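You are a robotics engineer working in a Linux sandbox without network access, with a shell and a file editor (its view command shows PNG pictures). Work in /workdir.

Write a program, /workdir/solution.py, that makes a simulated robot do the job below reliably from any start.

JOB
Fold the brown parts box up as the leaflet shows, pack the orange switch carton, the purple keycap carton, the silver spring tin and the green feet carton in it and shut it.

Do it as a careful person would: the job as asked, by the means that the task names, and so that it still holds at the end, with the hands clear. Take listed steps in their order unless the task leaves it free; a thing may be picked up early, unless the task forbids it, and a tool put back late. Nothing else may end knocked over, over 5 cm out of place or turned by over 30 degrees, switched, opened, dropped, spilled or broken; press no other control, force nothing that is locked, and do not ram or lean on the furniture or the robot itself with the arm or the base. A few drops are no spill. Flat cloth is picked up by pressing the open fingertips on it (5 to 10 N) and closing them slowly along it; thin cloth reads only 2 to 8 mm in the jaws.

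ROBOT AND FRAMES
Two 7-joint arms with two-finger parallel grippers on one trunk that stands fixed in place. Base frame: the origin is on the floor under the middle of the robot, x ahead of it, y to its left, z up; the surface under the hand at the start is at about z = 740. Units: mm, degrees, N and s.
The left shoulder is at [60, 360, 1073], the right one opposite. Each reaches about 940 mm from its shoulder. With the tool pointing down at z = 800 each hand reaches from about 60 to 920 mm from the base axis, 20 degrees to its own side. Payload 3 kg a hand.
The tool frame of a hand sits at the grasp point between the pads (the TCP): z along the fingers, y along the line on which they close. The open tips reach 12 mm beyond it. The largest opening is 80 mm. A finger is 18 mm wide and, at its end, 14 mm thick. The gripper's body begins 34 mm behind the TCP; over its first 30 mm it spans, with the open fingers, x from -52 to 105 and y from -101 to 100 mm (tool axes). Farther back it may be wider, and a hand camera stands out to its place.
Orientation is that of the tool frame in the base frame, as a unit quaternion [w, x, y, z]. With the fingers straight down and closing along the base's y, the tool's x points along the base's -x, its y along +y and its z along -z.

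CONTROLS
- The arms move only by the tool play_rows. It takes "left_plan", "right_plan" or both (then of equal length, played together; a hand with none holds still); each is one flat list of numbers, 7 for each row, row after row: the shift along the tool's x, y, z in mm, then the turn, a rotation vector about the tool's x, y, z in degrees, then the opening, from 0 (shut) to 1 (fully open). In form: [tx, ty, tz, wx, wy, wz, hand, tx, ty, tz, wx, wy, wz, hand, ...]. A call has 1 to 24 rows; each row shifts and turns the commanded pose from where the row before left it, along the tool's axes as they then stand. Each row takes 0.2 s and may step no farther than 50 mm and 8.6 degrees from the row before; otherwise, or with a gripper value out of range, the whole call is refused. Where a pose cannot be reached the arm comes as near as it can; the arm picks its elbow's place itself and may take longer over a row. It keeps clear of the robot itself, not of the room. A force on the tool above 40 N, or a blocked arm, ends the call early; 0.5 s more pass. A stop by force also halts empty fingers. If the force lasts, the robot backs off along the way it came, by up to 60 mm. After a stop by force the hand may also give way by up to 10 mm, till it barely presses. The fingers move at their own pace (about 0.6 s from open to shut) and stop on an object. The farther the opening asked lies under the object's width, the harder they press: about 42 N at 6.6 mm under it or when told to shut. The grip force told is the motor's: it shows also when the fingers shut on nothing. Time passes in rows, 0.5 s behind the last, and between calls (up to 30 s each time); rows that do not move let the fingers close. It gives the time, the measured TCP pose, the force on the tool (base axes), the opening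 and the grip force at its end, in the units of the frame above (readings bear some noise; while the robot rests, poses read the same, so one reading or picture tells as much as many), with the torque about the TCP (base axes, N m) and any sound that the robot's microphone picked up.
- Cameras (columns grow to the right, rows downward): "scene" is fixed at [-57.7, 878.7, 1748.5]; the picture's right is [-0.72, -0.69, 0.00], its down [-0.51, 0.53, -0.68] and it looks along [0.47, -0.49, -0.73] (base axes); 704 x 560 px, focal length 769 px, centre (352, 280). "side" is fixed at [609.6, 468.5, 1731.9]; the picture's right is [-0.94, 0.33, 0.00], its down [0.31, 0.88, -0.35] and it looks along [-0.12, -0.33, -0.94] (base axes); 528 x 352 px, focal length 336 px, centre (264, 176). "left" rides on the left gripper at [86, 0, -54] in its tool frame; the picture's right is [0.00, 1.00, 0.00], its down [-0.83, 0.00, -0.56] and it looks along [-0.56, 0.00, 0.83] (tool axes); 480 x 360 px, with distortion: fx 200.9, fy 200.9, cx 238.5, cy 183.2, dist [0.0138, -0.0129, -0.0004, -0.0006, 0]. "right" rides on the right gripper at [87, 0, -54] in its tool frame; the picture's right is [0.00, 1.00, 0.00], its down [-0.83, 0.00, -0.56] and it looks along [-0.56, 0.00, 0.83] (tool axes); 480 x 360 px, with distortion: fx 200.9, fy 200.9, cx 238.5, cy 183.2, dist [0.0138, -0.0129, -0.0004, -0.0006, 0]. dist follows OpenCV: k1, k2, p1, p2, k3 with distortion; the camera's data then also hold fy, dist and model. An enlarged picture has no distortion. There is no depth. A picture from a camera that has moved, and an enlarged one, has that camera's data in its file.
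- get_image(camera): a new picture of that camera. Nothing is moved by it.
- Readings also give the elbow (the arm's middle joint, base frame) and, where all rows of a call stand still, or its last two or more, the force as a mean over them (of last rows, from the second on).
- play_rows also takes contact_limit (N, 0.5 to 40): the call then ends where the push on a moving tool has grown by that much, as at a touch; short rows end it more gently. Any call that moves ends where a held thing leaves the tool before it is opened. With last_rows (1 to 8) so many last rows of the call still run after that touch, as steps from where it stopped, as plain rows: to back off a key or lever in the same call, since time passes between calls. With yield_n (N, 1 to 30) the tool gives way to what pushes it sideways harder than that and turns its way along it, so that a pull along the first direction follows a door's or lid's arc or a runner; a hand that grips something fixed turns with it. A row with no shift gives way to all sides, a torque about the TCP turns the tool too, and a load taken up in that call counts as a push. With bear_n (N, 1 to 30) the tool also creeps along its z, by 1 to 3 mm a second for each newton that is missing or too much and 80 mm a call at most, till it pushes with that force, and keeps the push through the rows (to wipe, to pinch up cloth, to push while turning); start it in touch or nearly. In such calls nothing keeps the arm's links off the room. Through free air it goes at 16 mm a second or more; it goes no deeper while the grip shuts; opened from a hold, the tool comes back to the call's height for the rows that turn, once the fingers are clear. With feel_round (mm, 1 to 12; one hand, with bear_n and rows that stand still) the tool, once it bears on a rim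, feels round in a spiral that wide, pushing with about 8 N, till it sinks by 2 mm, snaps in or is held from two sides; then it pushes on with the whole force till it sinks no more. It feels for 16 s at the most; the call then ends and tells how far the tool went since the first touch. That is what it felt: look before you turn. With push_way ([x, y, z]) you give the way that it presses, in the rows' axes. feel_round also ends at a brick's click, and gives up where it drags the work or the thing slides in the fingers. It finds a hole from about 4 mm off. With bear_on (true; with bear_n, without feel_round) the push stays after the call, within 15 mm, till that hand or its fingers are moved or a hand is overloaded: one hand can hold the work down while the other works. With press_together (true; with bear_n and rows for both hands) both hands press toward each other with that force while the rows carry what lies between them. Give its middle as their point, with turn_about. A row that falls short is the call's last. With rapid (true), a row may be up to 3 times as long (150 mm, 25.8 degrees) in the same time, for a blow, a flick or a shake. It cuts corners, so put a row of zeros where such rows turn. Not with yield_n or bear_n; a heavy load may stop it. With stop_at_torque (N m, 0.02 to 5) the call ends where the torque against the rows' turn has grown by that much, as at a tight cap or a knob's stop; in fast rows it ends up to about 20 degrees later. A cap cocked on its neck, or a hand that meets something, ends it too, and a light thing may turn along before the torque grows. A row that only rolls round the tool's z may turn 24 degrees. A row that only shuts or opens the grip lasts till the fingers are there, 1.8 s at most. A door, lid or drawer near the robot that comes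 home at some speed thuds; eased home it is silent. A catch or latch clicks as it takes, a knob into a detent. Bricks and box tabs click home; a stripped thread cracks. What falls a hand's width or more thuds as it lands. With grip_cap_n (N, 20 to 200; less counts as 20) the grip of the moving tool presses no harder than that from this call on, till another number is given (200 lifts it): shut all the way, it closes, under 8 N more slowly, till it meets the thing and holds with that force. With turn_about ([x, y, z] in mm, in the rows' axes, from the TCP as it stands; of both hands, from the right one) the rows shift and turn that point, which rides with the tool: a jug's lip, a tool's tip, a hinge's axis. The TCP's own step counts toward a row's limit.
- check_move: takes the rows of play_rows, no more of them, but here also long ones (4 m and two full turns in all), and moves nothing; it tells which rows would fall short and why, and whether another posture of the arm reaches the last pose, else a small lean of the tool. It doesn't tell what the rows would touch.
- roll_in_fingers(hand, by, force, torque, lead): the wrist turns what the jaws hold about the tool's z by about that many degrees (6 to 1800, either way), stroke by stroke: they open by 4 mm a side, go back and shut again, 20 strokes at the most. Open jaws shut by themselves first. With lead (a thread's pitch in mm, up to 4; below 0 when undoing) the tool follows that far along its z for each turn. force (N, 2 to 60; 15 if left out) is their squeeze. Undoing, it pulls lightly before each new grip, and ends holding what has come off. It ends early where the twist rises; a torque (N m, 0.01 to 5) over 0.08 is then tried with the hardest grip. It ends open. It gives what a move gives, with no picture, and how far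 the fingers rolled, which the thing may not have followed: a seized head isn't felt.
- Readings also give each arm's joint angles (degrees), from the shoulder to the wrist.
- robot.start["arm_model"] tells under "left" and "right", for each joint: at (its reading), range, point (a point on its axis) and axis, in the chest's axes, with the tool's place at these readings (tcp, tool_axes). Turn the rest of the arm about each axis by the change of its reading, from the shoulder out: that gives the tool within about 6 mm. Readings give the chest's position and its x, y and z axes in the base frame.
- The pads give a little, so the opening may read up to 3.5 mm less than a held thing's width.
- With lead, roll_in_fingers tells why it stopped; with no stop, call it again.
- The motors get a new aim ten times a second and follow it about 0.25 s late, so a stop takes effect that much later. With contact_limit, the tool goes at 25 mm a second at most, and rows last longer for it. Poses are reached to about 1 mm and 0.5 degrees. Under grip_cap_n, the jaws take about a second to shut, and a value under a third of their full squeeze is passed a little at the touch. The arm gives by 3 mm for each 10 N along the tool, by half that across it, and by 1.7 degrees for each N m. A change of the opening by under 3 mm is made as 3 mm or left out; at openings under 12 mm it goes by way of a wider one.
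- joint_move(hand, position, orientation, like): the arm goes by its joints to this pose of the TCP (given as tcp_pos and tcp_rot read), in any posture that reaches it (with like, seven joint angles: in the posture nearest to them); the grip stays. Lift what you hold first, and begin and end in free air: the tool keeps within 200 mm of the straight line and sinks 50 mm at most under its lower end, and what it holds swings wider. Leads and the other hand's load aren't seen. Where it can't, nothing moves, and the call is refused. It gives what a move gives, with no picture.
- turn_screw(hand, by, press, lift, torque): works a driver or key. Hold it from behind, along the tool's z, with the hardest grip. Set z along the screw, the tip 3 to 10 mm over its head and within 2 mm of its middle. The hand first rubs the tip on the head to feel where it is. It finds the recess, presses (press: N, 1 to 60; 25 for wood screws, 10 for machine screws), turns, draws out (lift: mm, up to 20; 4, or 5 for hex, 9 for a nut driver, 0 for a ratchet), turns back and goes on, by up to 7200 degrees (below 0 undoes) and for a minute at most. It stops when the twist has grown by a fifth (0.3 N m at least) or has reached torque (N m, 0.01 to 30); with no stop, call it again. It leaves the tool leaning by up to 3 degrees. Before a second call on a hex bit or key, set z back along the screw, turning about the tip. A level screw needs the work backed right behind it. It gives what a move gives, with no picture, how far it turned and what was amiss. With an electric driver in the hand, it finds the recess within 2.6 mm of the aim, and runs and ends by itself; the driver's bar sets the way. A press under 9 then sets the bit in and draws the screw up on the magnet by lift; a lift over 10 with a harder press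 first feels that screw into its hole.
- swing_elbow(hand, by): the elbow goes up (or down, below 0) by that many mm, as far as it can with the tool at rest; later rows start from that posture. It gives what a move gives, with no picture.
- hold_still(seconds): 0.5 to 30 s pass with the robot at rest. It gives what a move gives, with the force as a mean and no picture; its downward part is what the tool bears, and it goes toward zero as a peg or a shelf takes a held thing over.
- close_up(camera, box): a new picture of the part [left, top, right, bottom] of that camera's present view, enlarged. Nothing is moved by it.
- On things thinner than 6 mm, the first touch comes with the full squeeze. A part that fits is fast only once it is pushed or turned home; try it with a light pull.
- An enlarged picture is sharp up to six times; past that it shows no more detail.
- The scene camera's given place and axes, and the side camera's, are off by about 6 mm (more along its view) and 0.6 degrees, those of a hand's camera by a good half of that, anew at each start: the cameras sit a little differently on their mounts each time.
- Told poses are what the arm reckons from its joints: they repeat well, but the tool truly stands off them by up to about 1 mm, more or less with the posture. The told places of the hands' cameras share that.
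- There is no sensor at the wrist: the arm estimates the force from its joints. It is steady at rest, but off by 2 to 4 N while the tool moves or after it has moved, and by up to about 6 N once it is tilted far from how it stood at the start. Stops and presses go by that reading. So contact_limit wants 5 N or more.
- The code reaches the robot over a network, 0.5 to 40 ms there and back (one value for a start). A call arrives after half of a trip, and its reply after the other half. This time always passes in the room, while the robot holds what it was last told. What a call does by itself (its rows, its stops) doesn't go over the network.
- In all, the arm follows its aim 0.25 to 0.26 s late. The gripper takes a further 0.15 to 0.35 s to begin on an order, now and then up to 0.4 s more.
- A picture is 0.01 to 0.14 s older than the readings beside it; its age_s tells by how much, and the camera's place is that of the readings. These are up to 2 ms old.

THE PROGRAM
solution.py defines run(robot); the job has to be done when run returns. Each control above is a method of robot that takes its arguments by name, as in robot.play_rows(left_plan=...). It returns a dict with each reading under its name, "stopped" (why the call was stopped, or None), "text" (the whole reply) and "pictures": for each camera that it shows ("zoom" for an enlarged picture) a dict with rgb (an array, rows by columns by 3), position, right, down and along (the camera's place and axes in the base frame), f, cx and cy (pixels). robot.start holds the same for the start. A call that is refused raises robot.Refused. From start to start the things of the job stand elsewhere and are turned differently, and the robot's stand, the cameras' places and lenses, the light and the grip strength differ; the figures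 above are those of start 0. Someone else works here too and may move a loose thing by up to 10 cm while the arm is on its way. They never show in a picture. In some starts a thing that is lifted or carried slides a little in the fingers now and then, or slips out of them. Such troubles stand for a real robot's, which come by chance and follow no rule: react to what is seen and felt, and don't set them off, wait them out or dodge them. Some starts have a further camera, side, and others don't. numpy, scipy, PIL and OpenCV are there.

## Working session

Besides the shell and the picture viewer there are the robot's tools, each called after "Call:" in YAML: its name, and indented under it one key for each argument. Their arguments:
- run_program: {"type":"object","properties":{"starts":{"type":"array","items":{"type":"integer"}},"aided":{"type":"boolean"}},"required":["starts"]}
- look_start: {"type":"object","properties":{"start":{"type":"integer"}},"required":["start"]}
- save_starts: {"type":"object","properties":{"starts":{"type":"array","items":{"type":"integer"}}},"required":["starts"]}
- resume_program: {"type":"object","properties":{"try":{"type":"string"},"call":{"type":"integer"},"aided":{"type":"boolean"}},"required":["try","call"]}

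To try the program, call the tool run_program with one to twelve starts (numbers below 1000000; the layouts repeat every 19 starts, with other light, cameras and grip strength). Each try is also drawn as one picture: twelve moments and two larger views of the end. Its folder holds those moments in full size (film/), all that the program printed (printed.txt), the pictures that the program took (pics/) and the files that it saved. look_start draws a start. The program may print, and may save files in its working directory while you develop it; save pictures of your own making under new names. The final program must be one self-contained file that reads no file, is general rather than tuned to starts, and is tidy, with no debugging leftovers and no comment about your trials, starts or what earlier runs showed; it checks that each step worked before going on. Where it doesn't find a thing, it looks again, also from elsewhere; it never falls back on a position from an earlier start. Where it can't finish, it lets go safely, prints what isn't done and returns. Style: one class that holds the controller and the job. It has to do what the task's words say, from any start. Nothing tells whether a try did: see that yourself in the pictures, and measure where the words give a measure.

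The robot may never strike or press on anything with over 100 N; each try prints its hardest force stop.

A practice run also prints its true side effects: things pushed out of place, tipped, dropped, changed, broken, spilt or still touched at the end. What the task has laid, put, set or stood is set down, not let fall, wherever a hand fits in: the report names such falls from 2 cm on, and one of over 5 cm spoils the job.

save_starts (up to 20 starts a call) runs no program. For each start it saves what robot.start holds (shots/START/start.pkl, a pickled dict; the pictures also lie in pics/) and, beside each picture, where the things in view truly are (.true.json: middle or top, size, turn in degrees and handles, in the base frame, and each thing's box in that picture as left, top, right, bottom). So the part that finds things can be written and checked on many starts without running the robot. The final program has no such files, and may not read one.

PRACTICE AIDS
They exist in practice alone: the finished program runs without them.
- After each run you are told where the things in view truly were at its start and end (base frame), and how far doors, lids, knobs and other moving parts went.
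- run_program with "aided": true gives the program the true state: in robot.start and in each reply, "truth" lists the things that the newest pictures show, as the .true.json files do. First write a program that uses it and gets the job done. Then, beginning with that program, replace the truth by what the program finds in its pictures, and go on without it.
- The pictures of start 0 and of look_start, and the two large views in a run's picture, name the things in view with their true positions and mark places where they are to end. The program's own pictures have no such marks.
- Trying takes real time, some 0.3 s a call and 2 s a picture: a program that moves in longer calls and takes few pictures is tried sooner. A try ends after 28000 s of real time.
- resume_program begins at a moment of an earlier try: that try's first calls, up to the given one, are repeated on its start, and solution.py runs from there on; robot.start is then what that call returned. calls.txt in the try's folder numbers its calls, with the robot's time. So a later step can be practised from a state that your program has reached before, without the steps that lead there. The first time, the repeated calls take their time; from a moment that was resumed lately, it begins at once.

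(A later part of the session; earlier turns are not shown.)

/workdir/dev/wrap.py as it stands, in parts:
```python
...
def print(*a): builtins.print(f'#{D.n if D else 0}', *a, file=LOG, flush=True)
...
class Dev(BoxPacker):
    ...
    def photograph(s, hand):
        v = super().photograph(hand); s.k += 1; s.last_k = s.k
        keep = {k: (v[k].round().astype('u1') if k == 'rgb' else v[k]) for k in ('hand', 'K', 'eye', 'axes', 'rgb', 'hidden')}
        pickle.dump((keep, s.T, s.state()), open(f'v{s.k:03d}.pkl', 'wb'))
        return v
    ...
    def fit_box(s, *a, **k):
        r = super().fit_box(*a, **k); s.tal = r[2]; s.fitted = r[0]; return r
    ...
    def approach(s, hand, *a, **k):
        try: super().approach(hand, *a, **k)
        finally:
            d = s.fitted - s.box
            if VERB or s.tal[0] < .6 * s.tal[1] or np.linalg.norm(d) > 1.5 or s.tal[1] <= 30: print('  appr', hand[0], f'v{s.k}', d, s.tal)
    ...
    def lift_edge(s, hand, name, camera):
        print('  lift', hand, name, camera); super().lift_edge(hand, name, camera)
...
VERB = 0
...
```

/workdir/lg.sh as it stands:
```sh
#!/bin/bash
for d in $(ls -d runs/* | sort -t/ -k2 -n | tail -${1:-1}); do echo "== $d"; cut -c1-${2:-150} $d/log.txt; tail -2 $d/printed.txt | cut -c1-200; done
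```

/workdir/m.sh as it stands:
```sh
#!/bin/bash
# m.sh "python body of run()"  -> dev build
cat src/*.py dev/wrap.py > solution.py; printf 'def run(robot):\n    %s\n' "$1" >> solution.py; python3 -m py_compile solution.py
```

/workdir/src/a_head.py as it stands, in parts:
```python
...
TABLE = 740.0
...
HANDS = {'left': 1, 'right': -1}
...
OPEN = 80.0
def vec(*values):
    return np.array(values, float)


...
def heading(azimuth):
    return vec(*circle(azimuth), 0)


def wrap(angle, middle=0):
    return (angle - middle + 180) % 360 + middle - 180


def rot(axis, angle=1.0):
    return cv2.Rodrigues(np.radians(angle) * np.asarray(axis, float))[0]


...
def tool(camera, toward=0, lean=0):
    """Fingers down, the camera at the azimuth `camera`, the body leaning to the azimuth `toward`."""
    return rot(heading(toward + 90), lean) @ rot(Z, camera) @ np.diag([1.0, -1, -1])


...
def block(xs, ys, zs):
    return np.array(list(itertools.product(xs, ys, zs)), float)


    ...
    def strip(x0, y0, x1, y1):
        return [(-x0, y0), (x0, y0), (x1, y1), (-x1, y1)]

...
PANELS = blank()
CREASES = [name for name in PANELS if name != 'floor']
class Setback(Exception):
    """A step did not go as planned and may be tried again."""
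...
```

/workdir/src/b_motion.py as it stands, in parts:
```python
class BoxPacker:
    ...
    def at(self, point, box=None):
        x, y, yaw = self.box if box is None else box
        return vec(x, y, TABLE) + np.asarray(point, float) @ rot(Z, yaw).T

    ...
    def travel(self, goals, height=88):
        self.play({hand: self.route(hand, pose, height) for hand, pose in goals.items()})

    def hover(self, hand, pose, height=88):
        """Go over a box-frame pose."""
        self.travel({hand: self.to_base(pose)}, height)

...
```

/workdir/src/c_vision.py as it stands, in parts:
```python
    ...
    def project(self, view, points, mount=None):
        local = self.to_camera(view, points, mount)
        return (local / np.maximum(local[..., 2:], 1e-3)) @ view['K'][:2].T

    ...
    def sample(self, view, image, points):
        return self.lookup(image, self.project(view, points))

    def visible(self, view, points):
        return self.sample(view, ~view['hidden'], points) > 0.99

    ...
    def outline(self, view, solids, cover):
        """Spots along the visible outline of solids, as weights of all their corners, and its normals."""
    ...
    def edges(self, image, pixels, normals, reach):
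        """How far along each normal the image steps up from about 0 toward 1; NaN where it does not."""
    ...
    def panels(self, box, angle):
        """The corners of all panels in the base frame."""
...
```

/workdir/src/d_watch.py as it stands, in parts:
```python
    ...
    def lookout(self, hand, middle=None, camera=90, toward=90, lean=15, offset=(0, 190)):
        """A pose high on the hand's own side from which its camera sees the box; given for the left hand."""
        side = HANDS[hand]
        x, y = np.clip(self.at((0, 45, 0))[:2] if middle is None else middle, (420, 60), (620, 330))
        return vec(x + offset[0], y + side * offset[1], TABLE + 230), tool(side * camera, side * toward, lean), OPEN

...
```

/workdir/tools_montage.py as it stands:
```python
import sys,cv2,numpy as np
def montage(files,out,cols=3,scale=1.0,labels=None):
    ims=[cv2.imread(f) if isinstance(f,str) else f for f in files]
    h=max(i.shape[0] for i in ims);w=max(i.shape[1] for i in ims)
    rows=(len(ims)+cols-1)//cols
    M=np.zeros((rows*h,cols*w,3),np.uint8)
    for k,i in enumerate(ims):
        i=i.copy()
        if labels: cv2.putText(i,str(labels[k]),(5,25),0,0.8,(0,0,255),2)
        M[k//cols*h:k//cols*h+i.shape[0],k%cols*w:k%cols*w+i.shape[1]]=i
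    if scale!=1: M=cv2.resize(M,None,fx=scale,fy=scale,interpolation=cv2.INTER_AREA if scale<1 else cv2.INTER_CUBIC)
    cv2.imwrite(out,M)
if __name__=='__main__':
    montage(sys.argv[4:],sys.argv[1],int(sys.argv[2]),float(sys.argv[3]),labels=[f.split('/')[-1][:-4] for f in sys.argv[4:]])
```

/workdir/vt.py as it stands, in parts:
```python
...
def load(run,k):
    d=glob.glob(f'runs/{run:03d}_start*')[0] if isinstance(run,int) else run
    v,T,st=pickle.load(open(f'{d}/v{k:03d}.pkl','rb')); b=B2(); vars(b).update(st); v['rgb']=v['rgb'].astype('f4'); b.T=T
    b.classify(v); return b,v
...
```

View /workdir/tmp/a.png

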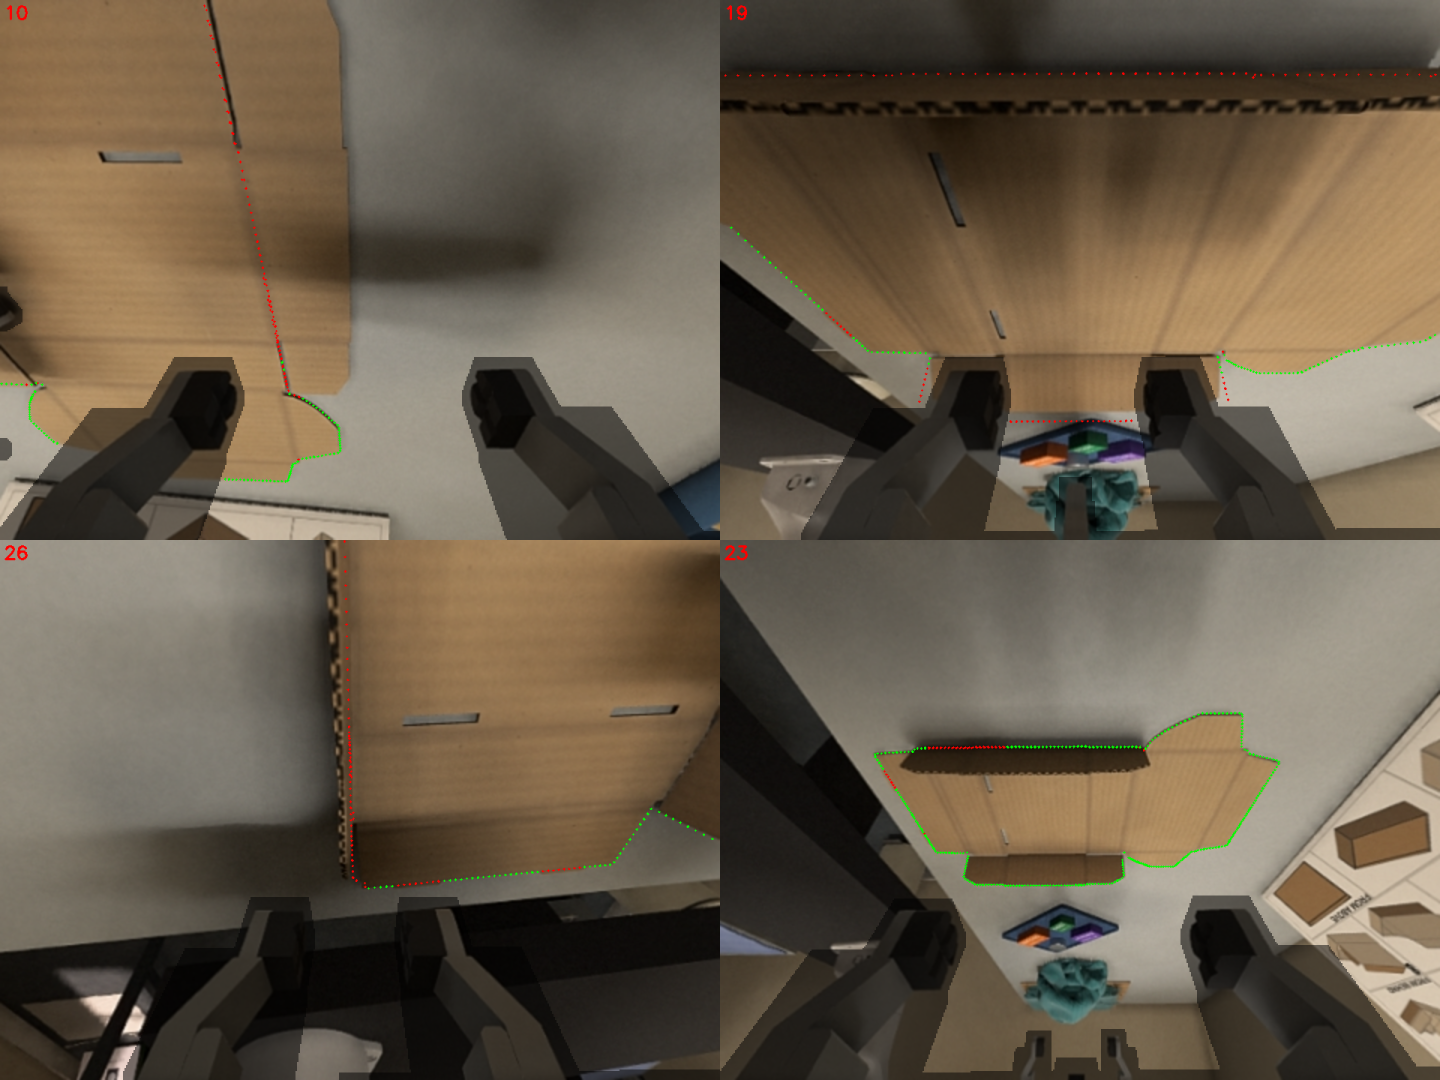

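```bash
cd /workdir && cat > t.py <<'EOF'
exec(open('vt.py').read())
b,_=load(63,9); b.angle=dict.fromkeys(CREASES,0.)
vs=[load(63,k)[1] for k in (3,4,5,6,7,8)]
# mean rectified picture
s=3; G=block(np.arange(-160,160,1/s),np.arange(-180,280,1/s),[3]).reshape(320*s,460*s,3)
acc=0;n=0
for v in vs:
    P=b.at(G); w=b.visible(v,P)*1.; acc=acc+b.sample(v,v['plain'],P)*w; n=n+w
m=acc/np.maximum(n,1)
import collections
R=collections.defaultdict(list); names=list(PANELS)
for v in vs:
    so=b.panels(b.box,b.angle); sp,nn=b.outline(v,so,v['hidden']); P=sp@np.vstack(so); px=b.project(v,P); miss=b.edges(v['plain'],px,nn,4)
    L=(P-b.at((0,0,0)))@rot(Z,b.box[2])
    for k in range(len(P)):
        if np.isnan(miss[k]): continue
        J=np.array([(b.project(v,P[k]+rot(Z,b.box[2])@e)-px[k])@nn[k] for e in(X,Y)]); d=J/np.linalg.norm(J)
        R[(round(abs(L[k,0])/12)*12,round(L[k,1]/12)*12,round(np.degrees(np.arctan2(d[1],d[0]*np.sign(L[k,0])))/5)*5)].append(miss[k]/np.linalg.norm(J))
G2=collections.defaultdict(list)
for (x,y,a),v in sorted(R.items(),key=lambda t:(t[0][1],t[0][0])):
    if len(v)>5: G2[a].append(f'({x},{y}):{np.median(v):.1f}')
for a in sorted(G2): print(a,' '.join(G2[a]))
EOF
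python3 t.py
```

```text
-90 (0,-168):0.1 (12,-168):0.1 (24,-168):0.1 (36,-168):1.3 (48,-168):2.9 (60,-168):3.0 (72,-168):0.4 (84,-168):0.0 (96,-120):-0.0 (108,-120):0.3 (120,-120):0.1 (132,-120):-0.0
-65 (96,120):1.1 (108,120):0.9
-40 (108,120):1.2 (108,132):1.4 (120,132):1.5
-30 (132,-120):-1.0 (132,-108):-0.9 (144,-108):-1.1 (144,-96):-1.5 (120,144):1.2 (120,156):1.3 (132,156):0.1
-5 (84,-156):1.2 (96,-156):1.7 (96,-144):1.5 (96,-132):1.6 (96,-120):0.6
0 (144,-96):-1.2 (144,-84):-0.8 (144,-72):-0.8 (144,-60):-0.8 (144,-48):-0.8 (144,-36):-0.8 (144,-24):-0.7 (144,-12):-0.5 (144,0):-0.5 (144,12):-0.7 (144,24):-0.6 (144,36):-0.6 (144,48):-0.6 (144,60):-0.7 (144,72):-1.0 (144,84):-0.9 (144,96):-1.0 (96,120):1.1 (132,168):-0.7 (132,180):-0.4 (132,192):-0.6 (132,204):-0.2 (96,216):0.7
15 (84,228):-0.3 (84,240):-0.8 (84,252):-0.8 (72,264):-0.9
30 (144,96):-0.2 (132,108):0.1 (144,108):-0.2
70 (108,204):0.3 (120,204):0.1 (132,204):-0.1 (96,216):0.2 (108,216):0.3
90 (108,108):1.8 (120,108):1.9 (132,108):1.9 (0,264):0.8 (12,264):0.5 (24,264):0.7 (36,264):0.7 (48,264):0.3 (60,264):0.4 (72,264):0.2
```

```bash
cd /workdir && cat > ed.py <<'EOF'
import glob
def sub(*pairs):
    for old,new in zip(pairs[::2],pairs[1::2]):
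        hits=[f for f in sorted(glob.glob('/workdir/src/*.py'))+['/workdir/dev/wrap.py'] if old in open(f).read()]
        assert len(hits)==1 and open(hits[0]).read().count(old)==1,(len(hits),old)
        s=open(hits[0]).read(); open(hits[0],'w').write(s.replace(old,new))
EOF
python3 - <<'EOF'
from ed import sub
sub("strip(92, -110.8, 92, -117.5)","strip(93, -110.8, 93, -117.5)",
"strip(92, -117.5, 89.5, -163)","strip(93.3, -117.5, 91, -163)",
"strip(88, 223.5, 77, 264)","strip(87.6, 223.5, 76, 264.2)",
"[(96.5, -58), (146, -58), (146, 58), (96.5, 58)]),","[(96.5, -58), (145.4, -58), (145.4, 58), (96.5, 58)]),\n            'tab': ('inner wall', (53, -163), 270, [(36, -163), (70, -163), (69, -165.8), (37, -165.8)]),",
"[(98.5, -58), (144.5, -58), (144.5, -98), (134.5, -116.8), (98.5, -116.8)]","[(98.5, -58), (143.7, -58), (143.7, -97.5), (133.5, -116.8), (98.5, -116.8)]",
"[(98.5, 58), (144.5, 58), (144.5, 94), (134.5, 113), (98.5, 113)]","[(98.5, 58), (143.7, 58), (143.7, 95), (133.8, 114), (98.5, 114)]",
"[(92, 117), (106, 124), (118, 138), (133.5, 163), (133.5, 201), (92, 217)]","[(92, 115.8), (106.5, 123), (119, 137), (133, 161), (133, 201.2), (92, 217.2)]",
"CREASES = [name for name in PANELS if name != 'floor']","CREASES = [name for name in PANELS if name != 'floor' and 'tab' not in name]",
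"""        for name in CREASES:
            parent, crease, azimuth, _ = PANELS[name]
            R, origin = placed[parent]
            fold = rot(heading(azimuth - 90), angle[name])
""","""        for name, (parent, crease, azimuth, _) in list(PANELS.items())[1:]:
            R, origin = placed[parent]
            fold = rot(heading(azimuth - 90), angle.get(name, 0))
""",
"""        \"\"\"Go over a box-frame pose and make sure from there that the box has stayed in its place.\"\"\"
        self.hover(hand, pose, height)
        box, _, (found, sought) = self.fit_box([self.photograph(hand)], (1, 1, 0.3), (5, 3, 3))
        if sought > 30 and (found < 0.45 * sought or np.linalg.norm(box - self.box) > 4):
            raise Setback('the box has moved')
""","""        \"\"\"Go over a box-frame pose and, before a step first touches the box, make sure that it has not moved.\"\"\"
        self.hover(hand, pose, height)
        if self.untouched:
            box, _, (found, sought) = self.fit_box([self.photograph(which) for which in HANDS], (2, 2, 0.7))
            if found < 0.4 * sought or np.linalg.norm(box - self.box) > 3:
                raise Setback('the box has moved')
            self.untouched = False
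""",
"""            before = dict(self.angle)
""","""            before, self.untouched = dict(self.angle), True
""",
"        self.tried = []\n","        self.tried = []\n        self.untouched = True\n",
"""        self.travel({hand: (vec(420, 200 + 420 * HANDS[hand], TABLE + 230), tool(180), OPEN)}, 130)""",
"""        self.travel({hand: self.lookout(hand, (450, 220), offset=(0, 370))}, 130)""",
"""        self.angle[name] = 80 if 'side' in name else 90
        self.hover(worker""","""        self.hover(worker""",
"""            self.lift_edge(worker, name, camera)
""","""            self.angle[name] = 42
            self.lift_edge(worker, name, camera)
""",
"""        self.crease(worker, name)
""","""        self.angle[name] = 81 if 'side' in name else 90
        self.crease(worker, name)
""",
"        self.approach(hand, at(length + 45, 0))","        self.hover(hand, at(length + 45, 0))",
"49.5 if 'side' in name else 40.5","49.2 if 'side' in name else 40.7",
"""        try: super().approach(hand, *a, **k)
        finally:
            d = s.fitted - s.box
            if VERB or s.tal[0] < .6 * s.tal[1] or np.linalg.norm(d) > 1.5 or s.tal[1] <= 30: print""","""        u = s.untouched
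        try: super().approach(hand, *a, **k)
        finally:
            d = s.fitted - s.box
            if u and (s.tal[0] < .6 * s.tal[1] or np.linalg.norm(d) > 1.5): print""")
EOF
./m.sh "globals()['VERB']=1; d=start(robot); d.survey(); d.fold()"
```

```text
(no output)
```

Call:
run_program:
  starts: [4]
  aided: true

```text
start 4: the program ran to its end; ended at 637 s after 350 calls; force stops 0; side effects: none; picture: runs/064_start4/film.png
truly, at the start (base frame, mm): brown parts box middle [554.0, 134.0, 741.0], turned -78.0 degrees; orange switch carton middle [437.0, -211.0, 754.0], turned 50.0 degrees; brown parts box inside top [556.0, 134.0, 743.0], turned -78.0 degrees; purple keycap carton middle [558.0, -193.0, 753.0], turned 43.0 degrees; silver spring tin middle [490.0, -266.0, 753.0], turned 47.0 degrees; green feet carton middle [505.0, -137.0, 753.0], turned 53.0 degrees; teal t-shirt middle [529.0, -536.0, 786.0], its own corners (two of the hem, then the upper outer ends) [[627.0, -579.0, 742.0], [595.0, -560.0, 741.0], [626.0, -496.0, 770.0], [625.0, -510.0, 744.0]], the middle of its top edge [470.0, -515.0, 819.0], 12% lying open; brown parts box left back ear middle [614.0, 270.0, 741.0], turned to 0.0 degrees (shut 90.0, open 0.0); brown parts box left lid wing middle [699.0, 276.0, 741.0], turned to 0.0 degrees (shut 90.0, open 0.0); brown parts box back wall middle [639.0, 151.0, 741.0], turned to -0.0 degrees (shut 90.0, open 0.0); brown parts box lid middle [718.0, 167.0, 741.0], turned to -0.0 degrees (shut 90.0, open 0.0); blue order tray middle [496.0, -204.0, 746.0], turned 47.0 degrees; brown parts box left side middle [530.0, 253.0, 741.0], turned to 0.0 degrees (shut 90.0, open 0.0); brown parts box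 lid flap middle [793.0, 183.0, 741.0], turned to 0.0 degrees (shut 90.0, open 0.0); brown parts box right lid wing middle [743.0, 60.0, 741.0], turned to 0.0 degrees (shut 90.0, open 0.0); brown parts box right back ear middle [663.0, 33.0, 741.0], turned to 0.0 degrees (shut 90.0, open 0.0)
truly, at the end (base frame, mm): brown parts box middle [498.0, 152.0, 741.0], turned -25.0 degrees; orange switch carton middle [437.0, -211.0, 754.0], turned 50.0 degrees; brown parts box inside top [499.0, 153.0, 743.0], turned -25.0 degrees; purple keycap carton middle [558.0, -193.0, 753.0], turned 43.0 degrees; silver spring tin middle [490.0, -266.0, 753.0], turned 47.0 degrees; green feet carton middle [505.0, -137.0, 753.0], turned 53.0 degrees; brown parts box lid flap middle [590.0, 352.0, 806.0], turned to 59.3 degrees (shut 90.0, open 0.0); brown parts box left lid wing middle [482.0, 336.0, 785.0], turned to 90.7 degrees (shut 90.0, open 0.0); brown parts box wall top middle [474.0, 98.0, 791.0], turned to 79.1 degrees (shut 90.0, open 0.0); brown parts box right front ear middle [535.0, 70.0, 767.0], turned to 89.6 degrees (shut 90.0, open 0.0); brown parts box lid middle [566.0, 300.0, 767.0], turned to 11.6 degrees (shut 90.0, open 0.0); brown parts box front wall middle [472.0, 95.0, 766.0], turned to 89.5 degrees (shut 90.0, open 0.0); brown parts box inner wall middle [475.0, 102.0, 768.0], turned to 99.9 degrees (shut 90.0, open 0.0); brown parts box right side middle [586.0, 111.0, 766.0], turned to 88.8 degrees (shut 90.0, open 0.0); brown parts box left back ear middle [460.0, 236.0, 767.0], turned to 84.9 degrees (shut 90.0, open 0.0); brown parts box right lid wing middle [649.0, 259.0, 785.0], turned to 90.4 degrees (shut 90.0, open 0.0)
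truly, parts that move: brown parts box left back ear turns from 90 (shut) to 0 (open) degrees: 0 at the start, -7.9 to 144.8 on the way, 84.9 at the end; brown parts box left lid wing turns from 90 (shut) to 0 (open) degrees: 0 at the start, 0 to 153.5 on the way, 90.7 at the end; brown parts box back wall turns from 90 (shut) to 0 (open) degrees: -0 at the start, -1.1 to 1.3 on the way, -1.1 at the end; brown parts box lid turns from 90 (shut) to 0 (open) degrees: -0 at the start, -0.7 to 28.2 on the way, 11.6 at the end; brown parts box left side turns from 90 (shut) to 0 (open) degrees: 0 at the start, 0 to 138.4 on the way, 88.8 at the end; brown parts box lid flap turns from 90 (shut) to 0 (open) degrees: 0 at the start, -0.2 to 103.8 on the way, 59.3 at the end; brown parts box right lid wing turns from 90 (shut) to 0 (open) degrees: 0 at the start, 0 to 153.3 on the way, 90.4 at the end; brown parts box right back ear turns from 90 (shut) to 0 (open) degrees: 0 at the start, -5.9 to 145.5 on the way, 84.8 at the end
```

```bash
cd /workdir; ./lg.sh | head -60
```

```text
== runs/064_start4
#15 t18 v8 survey box [554.7 133.5 -78.3] err [ 0.7 -0.5 -0.3] 
#15 table 295.0 870.0 -75 mount [1.2 0.8 3.7 0.4 0.2 0.1] [-1.7  0.9 -0.8  0.3 -0.1  0.4]
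#23   lift left left side 270
#53 t100 v12 insp box [556.  133.1 -78.5] err [ 0.  -0.9  0.5] [760 760] ls=81/85
#59   pinch l 2.7 [-0.2  0.2  0.1]
#70 t123 v16 insp box [491.2 199.2 -89.7] err [0.2 0.2 0.3] [727 766]
#77   lift right right side 270
#107 t199 v20 insp box [492.4 199.8 -89.5] err [ 0.4 -0.2  0.5] [755 807] rs=81/82
#113   pinch r 2.7 [-0.1  0.2  2.9]
#116   pinch l 2.3 [-0.   0.1 -0.2]
#125   pinch l 2.3 [-0.1  0.7  0.9]
#140 t259 v24 insp box [491.5 199.1 -89.3] err [ 0.5 -0.9 -0.3] [793 793] lfe=85/86 lbe=85/85 rs=77/79
#146   pinch l 2.7 [0.2 1.  2.1]
#149   pinch r 2.3 [-0.   0.3 -0.5]
#158   pinch r 2.3 [0.2 0.3 0.9]
#173 t320 v28 insp box [492.  198.7 -88.9] err [-0.  -0.3  0.1] [762 797] ls=77/80 rs=81/82 rfe=85/86 rbe=85/85
#178   pinch r 2.7 [-0.5 -0.  -0.1]
#189 t349 v32 insp box [491.2 198.4 -88.8] err [ 0.2 -0.6  0.2] [599 771] fw=30/31
#195   pinch l 2.7 [-0.2  0.8  3.2]
#204 HEARD click, click
#216 t394 v36 insp box [492.  198.  -88.5] err [-0.   0.   0.5] [809 815] fw=30/90 wt=81/75 iw=98/105 ls=89/92 lfe=90/82 rs=89/90 rfe=90/82
#222   pinch r 9.4 [-0.1  0.2 -0.2]
#233 t415 v40 insp box [456.3 181.3 -89.8] err [ 0.3 -0.7  0.2] [813 813] fw=90/90 lfe=90/81
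#240   lift left left lid wing 270
#270 t488 v44 insp box [457.1 180.7 -89.7] err [ 0.1 -0.3  0.3] [824 825] lfe=90/81 llw=91/94 rfe=90/81
#277   lift right right lid wing 270
#307 t564 v48 insp box [457.7 181.3 -89.6] err [ 0.7 -0.7  0.4] [834 835] lfe=90/81 rfe=90/81 rlw=90/93
#311   appr r v50 [ 0.5  1.7 -0.1] [479 506]
#313   pinch r 9.4 [ 0.6 -0.   0.1]
#324 t586 v52 insp box [499.  151.2 -24.9] err [1.  0.2 0.1] [873 914] wt=80/71
#330   pinch r 9.4 [-0.5 -0.3  0. ]
#350 t637 v56 insp box [498.5 151.4 -24.6] err [ 0.5 -0.6  0.4] [820 954] wt=79/68 lid=12/12 lf=59/60
```

```bash
cd /workdir && ls && wc -l src/*.py && cat src/a_head.py src/b_motion.py
```

```text
__pycache__
b.sh
dev
dry.py
ed.py
geo.py
lg.sh
m.sh
pics
runs
shots
solution.py
src
start0
t.py
tmp
tools_montage.py
topview.py
v_tmp.py
vt.py
  129 src/a_head.py
  144 src/b_motion.py
  203 src/c_vision.py
  106 src/d_watch.py
  316 src/e_fold.py
  898 total
"""Fold the brown parts box, pack the four parts in it and shut it.

The hand cameras find the box by fitting a jointed model of the blank to its outline. The same fit
tells after each step how far each panel stands, so a step is repeated until it is seen to be done.

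Box frame: origin on the table under the middle of the floor, X along the long wall, Y toward the lid.
A pose is (TCP position, tool axes as columns, opening in mm). Lengths are in mm, angles in degrees.
"""
import itertools

import cv2
import numpy as np
from scipy.spatial.transform import Rotation

X, Y, Z = np.eye(3)
TABLE = 740.0
CARD = 3.0
HANDS = {'left': 1, 'right': -1}
TIP = 12.0
OPEN = 80.0


def vec(*values):
    return np.array(values, float)


def other(hand):
    return 'right' if hand == 'left' else 'left'


def circle(angle):
    return vec(np.cos(np.radians(angle)), np.sin(np.radians(angle)))


def heading(azimuth):
    return vec(*circle(azimuth), 0)


def wrap(angle, middle=0):
    return (angle - middle + 180) % 360 + middle - 180


def rot(axis, angle=1.0):
    return cv2.Rodrigues(np.radians(angle) * np.asarray(axis, float))[0]


def rotvec(R):
    return np.degrees(Rotation.from_matrix(R).as_rotvec())


def tool(camera, toward=0, lean=0):
    """Fingers down, the camera at the azimuth `camera`, the body leaning to the azimuth `toward`."""
    return rot(heading(toward + 90), lean) @ rot(Z, camera) @ np.diag([1.0, -1, -1])


def tip(point, R, opening, x=0.0, y=0.0):
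    """The pose that puts the spot (x, y) of the fingertips' plane at `point`."""
    return np.asarray(point, float) - R @ vec(x, y, TIP), R, opening


def pad(point, R, opening, finger):
    """The pose that puts the pad's end of the finger at the azimuth `finger` at `point`."""
    return tip(point, R, opening, y=np.sign(R[:, 1] @ heading(finger)) * opening / 2)


def against(point, normal, R):
    """The pose in which the shut fingertips touch the card at `point` from the side `normal`."""
    corners = np.array([(x, y, 0) for x in (-8.5, 8.5) for y in (-13, 13)]) @ R.T
    return tip(point + normal * (CARD / 2 - 0.4 - (corners @ normal).min()), R, 0)


def shifted(pose, by, opening=None):
    return pose[0] + by, pose[1], pose[2] if opening is None else opening


def prism(outline, bottom, top):
    return np.array([(x, y, z) for z in (bottom, top) for x, y in outline], float)


def block(xs, ys, zs):
    return np.array(list(itertools.product(xs, ys, zs)), float)


def blank():
    """For each panel: its parent, a point of its crease, the azimuth it points to, its corners."""
    def strip(x0, y0, x1, y1):
        return [(-x0, y0), (x0, y0), (x1, y1), (-x1, y1)]

    panels = {
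        'floor': (None, (0, 0), 0, strip(96.5, -61.5, 96.5, 61.5)),
        'front wall': ('floor', (0, -61.5), 270, strip(96.5, -61.5, 96.5, -110.8)),
        'wall top': ('front wall', (0, -110.8), 270, strip(93, -110.8, 93, -117.5)),
        'inner wall': ('wall top', (0, -117.5), 270, strip(93.3, -117.5, 91, -163)),
        'back wall': ('floor', (0, 61.5), 90, strip(96.5, 61.5, 96.5, 110.5)),
        'lid': ('back wall', (0, 110.5), 90, strip(92, 110.5, 92, 223.5)),
        'lid flap': ('lid', (0, 223.5), 90, strip(87.6, 223.5, 76, 264.2))}
    for side, s in (('left', -1), ('right', 1)):
        half = {
            'side': ('floor', (96.5, 0), 90 - 90 * s, [(96.5, -58), (145.4, -58), (145.4, 58), (96.5, 58)]),
            'tab': ('inner wall', (53, -163), 270, [(36, -163), (70, -163), (69, -165.8), (37, -165.8)]),
            'front ear': (f'{side} side', (121, -58), 270,
                          [(98.5, -58), (143.7, -58), (143.7, -97.5), (133.5, -116.8), (98.5, -116.8)]),
            'back ear': (f'{side} side', (121, 58), 90,
                         [(98.5, 58), (143.7, 58), (143.7, 95), (133.8, 114), (98.5, 114)]),
            'lid wing': ('lid', (92, 167), 90 - 90 * s,
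                         [(92, 115.8), (106.5, 123), (119, 137), (133, 161), (133, 201.2), (92, 217.2)])}
        for name, (parent, (x, y), azimuth, outline) in half.items():
            panels[f'{side} {name}'] = parent, (s * x, y), azimuth, [(s * x, y) for x, y in outline]
    return {name: (parent, vec(*crease, CARD / 2), azimuth, prism(outline, 0, CARD))
            for name, (parent, crease, azimuth, outline) in panels.items()}


def gripper(opening):
    """The blocks that enclose a hand, in its tool frame."""
    fingers = [block((-x, x), (s * opening / 2, s * (opening / 2 + y)), z)
               for s in (-1, 1) for x, y, z in ((9, 14, (-6, TIP)), (11, 26, (-34, -6)))]
    return fingers + [block((-21, 21), (-101, 101), (-112, -34))]


PANELS = blank()
CREASES = [name for name in PANELS if name != 'floor' and 'tab' not in name]


class Setback(Exception):
    """A step did not go as planned and may be tried again."""


class Impasse(Exception):
    """The job cannot be finished."""


class BoxPacker:
    def __init__(self, robot):
        self.robot = robot
        self.readings = dict(robot.start)
        self.aim = {hand: self.measured(hand) for hand in HANDS}
        self.clicks = 0
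        self.mount = {hand: np.zeros(6) for hand in HANDS}
        self.white = {}
        self.edge = self.leaflet = self.tray = None
        self.tried = []
        self.untouched = True
        self.box = None
        self.angle = dict.fromkeys(CREASES, 0.0)

    # ---------------------------------------------------------------- moving

    def call(self, control, **arguments):
        try:
            reply = getattr(self.robot, control)(**arguments)
        except self.robot.Refused as why:
            raise Setback(f'{control} was refused: {why}') from None
        self.readings.update(reply)
        self.clicks += str(reply.get('heard')).count('click')
        return reply

    def wait(self, seconds):
        self.call('hold_still', seconds=seconds)

    def measured(self, hand):
        w, *xyz = self.readings[f'{hand}_tcp_rot']
        return (vec(*self.readings[f'{hand}_tcp_pos']), Rotation.from_quat([*xyz, w]).as_matrix(),
                float(np.clip(self.readings[f'{hand}_gripper_width'], 0, OPEN)))

    def width(self, hand):
        return self.measured(hand)[2]

    def lag(self, hand):
        """How far the hand stands off its aim, in box axes: the arm gives to what pushes it."""
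        return rot(Z, -self.box[2]) @ (self.measured(hand)[0] - self.aim[hand][0])

    def resync(self, hand):
        self.aim[hand] = *self.measured(hand)[:2], self.aim[hand][2]

    def at(self, point, box=None):
        x, y, yaw = self.box if box is None else box
        return vec(x, y, TABLE) + np.asarray(point, float) @ rot(Z, yaw).T

    def to_base(self, pose, box=None):
        return self.at(pose[0], box), rot(Z, (self.box if box is None else box)[2]) @ pose[1], pose[2]

    def to_box(self, pose):
        back = rot(Z, -self.box[2])
        return back @ (pose[0] - self.at((0, 0, 0))), back @ pose[1], pose[2]

    def play(self, ways, step=45.0, may_lose=False):
        """Take each hand through its base-frame poses, in rows of at most `step`."""
        stations = {}
        for hand, way in ways.items():
            stations[hand] = []
            for (p, R, _), (q, S, opening) in zip([self.aim[hand], *way], way):
                turn = rotvec(R.T @ S)
                n = int(max(np.linalg.norm(q - p) / step, np.linalg.norm(turn) / 8.3, 1e-3) + 0.9999)
                stations[hand] += [(p + (q - p) * k / n, R @ rot(turn, k / n), opening) for k in range(1, n + 1)]
        total = max(map(len, stations.values()))
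        done = 0
        while done < total:
            plans = {}
            for hand, way in stations.items():
                plans[f'{hand}_plan'] = plan = []
                for k in range(done, min(done + 24, total)):
                    p, R, _ = self.aim[hand]
                    q, S, opening = self.aim[hand] = way[min(k, len(way) - 1)]
                    plan += [float(v) for v in (*(q - p) @ R, *rotvec(R.T @ S), opening / OPEN)]
            reply = self.call('play_rows', **plans)
            trouble = reply['stopped'] or next((f'{key} {reply[key]}' for key in reply if 'out of reach' in key), None)
            if not trouble:
                done += 24
                continue
            for hand in ways:
                self.resync(hand)
            if not (may_lose and 'left the tool' in trouble):
                raise Setback(trouble)
            done += next(int(word) for word in trouble.split() if word.isdigit())

    def move(self, hand, poses, step=45.0, may_lose=False):
        """Take one hand through box-frame poses."""
        self.play({hand: [self.to_base(pose) for pose in poses]}, step, may_lose)

    def nudge(self, hand, by=(0, 0, 0), opening=None, step=45.0):
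        self.play({hand: [shifted(self.aim[hand], vec(*by), opening)]}, step)

    @staticmethod
    def bearing(hand, point):
        """The distance and the azimuth of a point from the hand's shoulder."""
        x, y = point[0] - 60, point[1] - 360 * HANDS[hand]
        return np.hypot(x, y), np.degrees(np.arctan2(y, x))

    def wrist(self, hand, pose):
        """A base-frame pose as the camera's azimuth, the lean and the wrist's roll from its mid-range."""
        point, R, _ = pose
        axis = np.cross(-Z, R[:, 2])
        lean = axis / max(np.linalg.norm(axis), 1e-9) * np.degrees(np.arccos(np.clip(-R[2, 2], -1, 1)))
        x, y, _ = rot(-lean) @ R[:, 0]
        middle = self.bearing(hand, point - 310 * R[:, 2])[1] + 180 - 45 * HANDS[hand]
        azimuth = wrap(np.degrees(np.arctan2(y, x)), middle)
        return azimuth, lean, azimuth - middle

    def route(self, hand, pose, height):
        """Poses that rise to `height` and cross over to above a base-frame pose, rolling the way the wrist can."""
        here = self.aim[hand]
        a, b = (vec(*p[:2], max(p[2], TABLE + height)) for p in (here[0], pose[0]))
        (azimuth0, lean0, _), (azimuth1, lean1, _) = self.wrist(hand, here), self.wrist(hand, pose)
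        turn = abs(azimuth1 - azimuth0) + np.linalg.norm(lean1 - lean0)
        rows = int(max(np.linalg.norm(b - a) / 44, turn / 8)) + 1
        way = [(a, here[1], here[2])] if a[2] > here[0][2] + 1 else []
        for t in np.linspace(0, 1, rows + 1)[1:]:
            R = rot(lean0 + (lean1 - lean0) * t) @ tool(azimuth0 + (azimuth1 - azimuth0) * t)
            way.append((a + (b - a) * t, R, pose[2]))
        return way

    def travel(self, goals, height=88):
        self.play({hand: self.route(hand, pose, height) for hand, pose in goals.items()})

    def hover(self, hand, pose, height=88):
        """Go over a box-frame pose."""
        self.travel({hand: self.to_base(pose)}, height)

    def rise(self, hand, height=88):
        self.nudge(hand, Z * max(0, TABLE + height - self.aim[hand][0][2]))

    def settle(self, hand):
        """Bring the arm back to its plain posture, elbow up, where the hand stands."""
        point, R, opening = self.aim[hand]
        side = HANDS[hand]
        swing = -side * self.bearing(hand, point - 310 * R[:, 2])[1]
        roll = side * self.wrist(hand, self.aim[hand])[2] - 45
        *xyz, w = Rotation.from_matrix(R).as_quat().tolist()
        reply = self.call('joint_move', hand=hand, position=point.tolist(), orientation=[w, *xyz],
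                          like=[float(swing), 10, 0, 115, 0, 60, float(roll)])
        if reply['stopped']:
            self.resync(hand)
            raise Setback(reply['stopped'])
```

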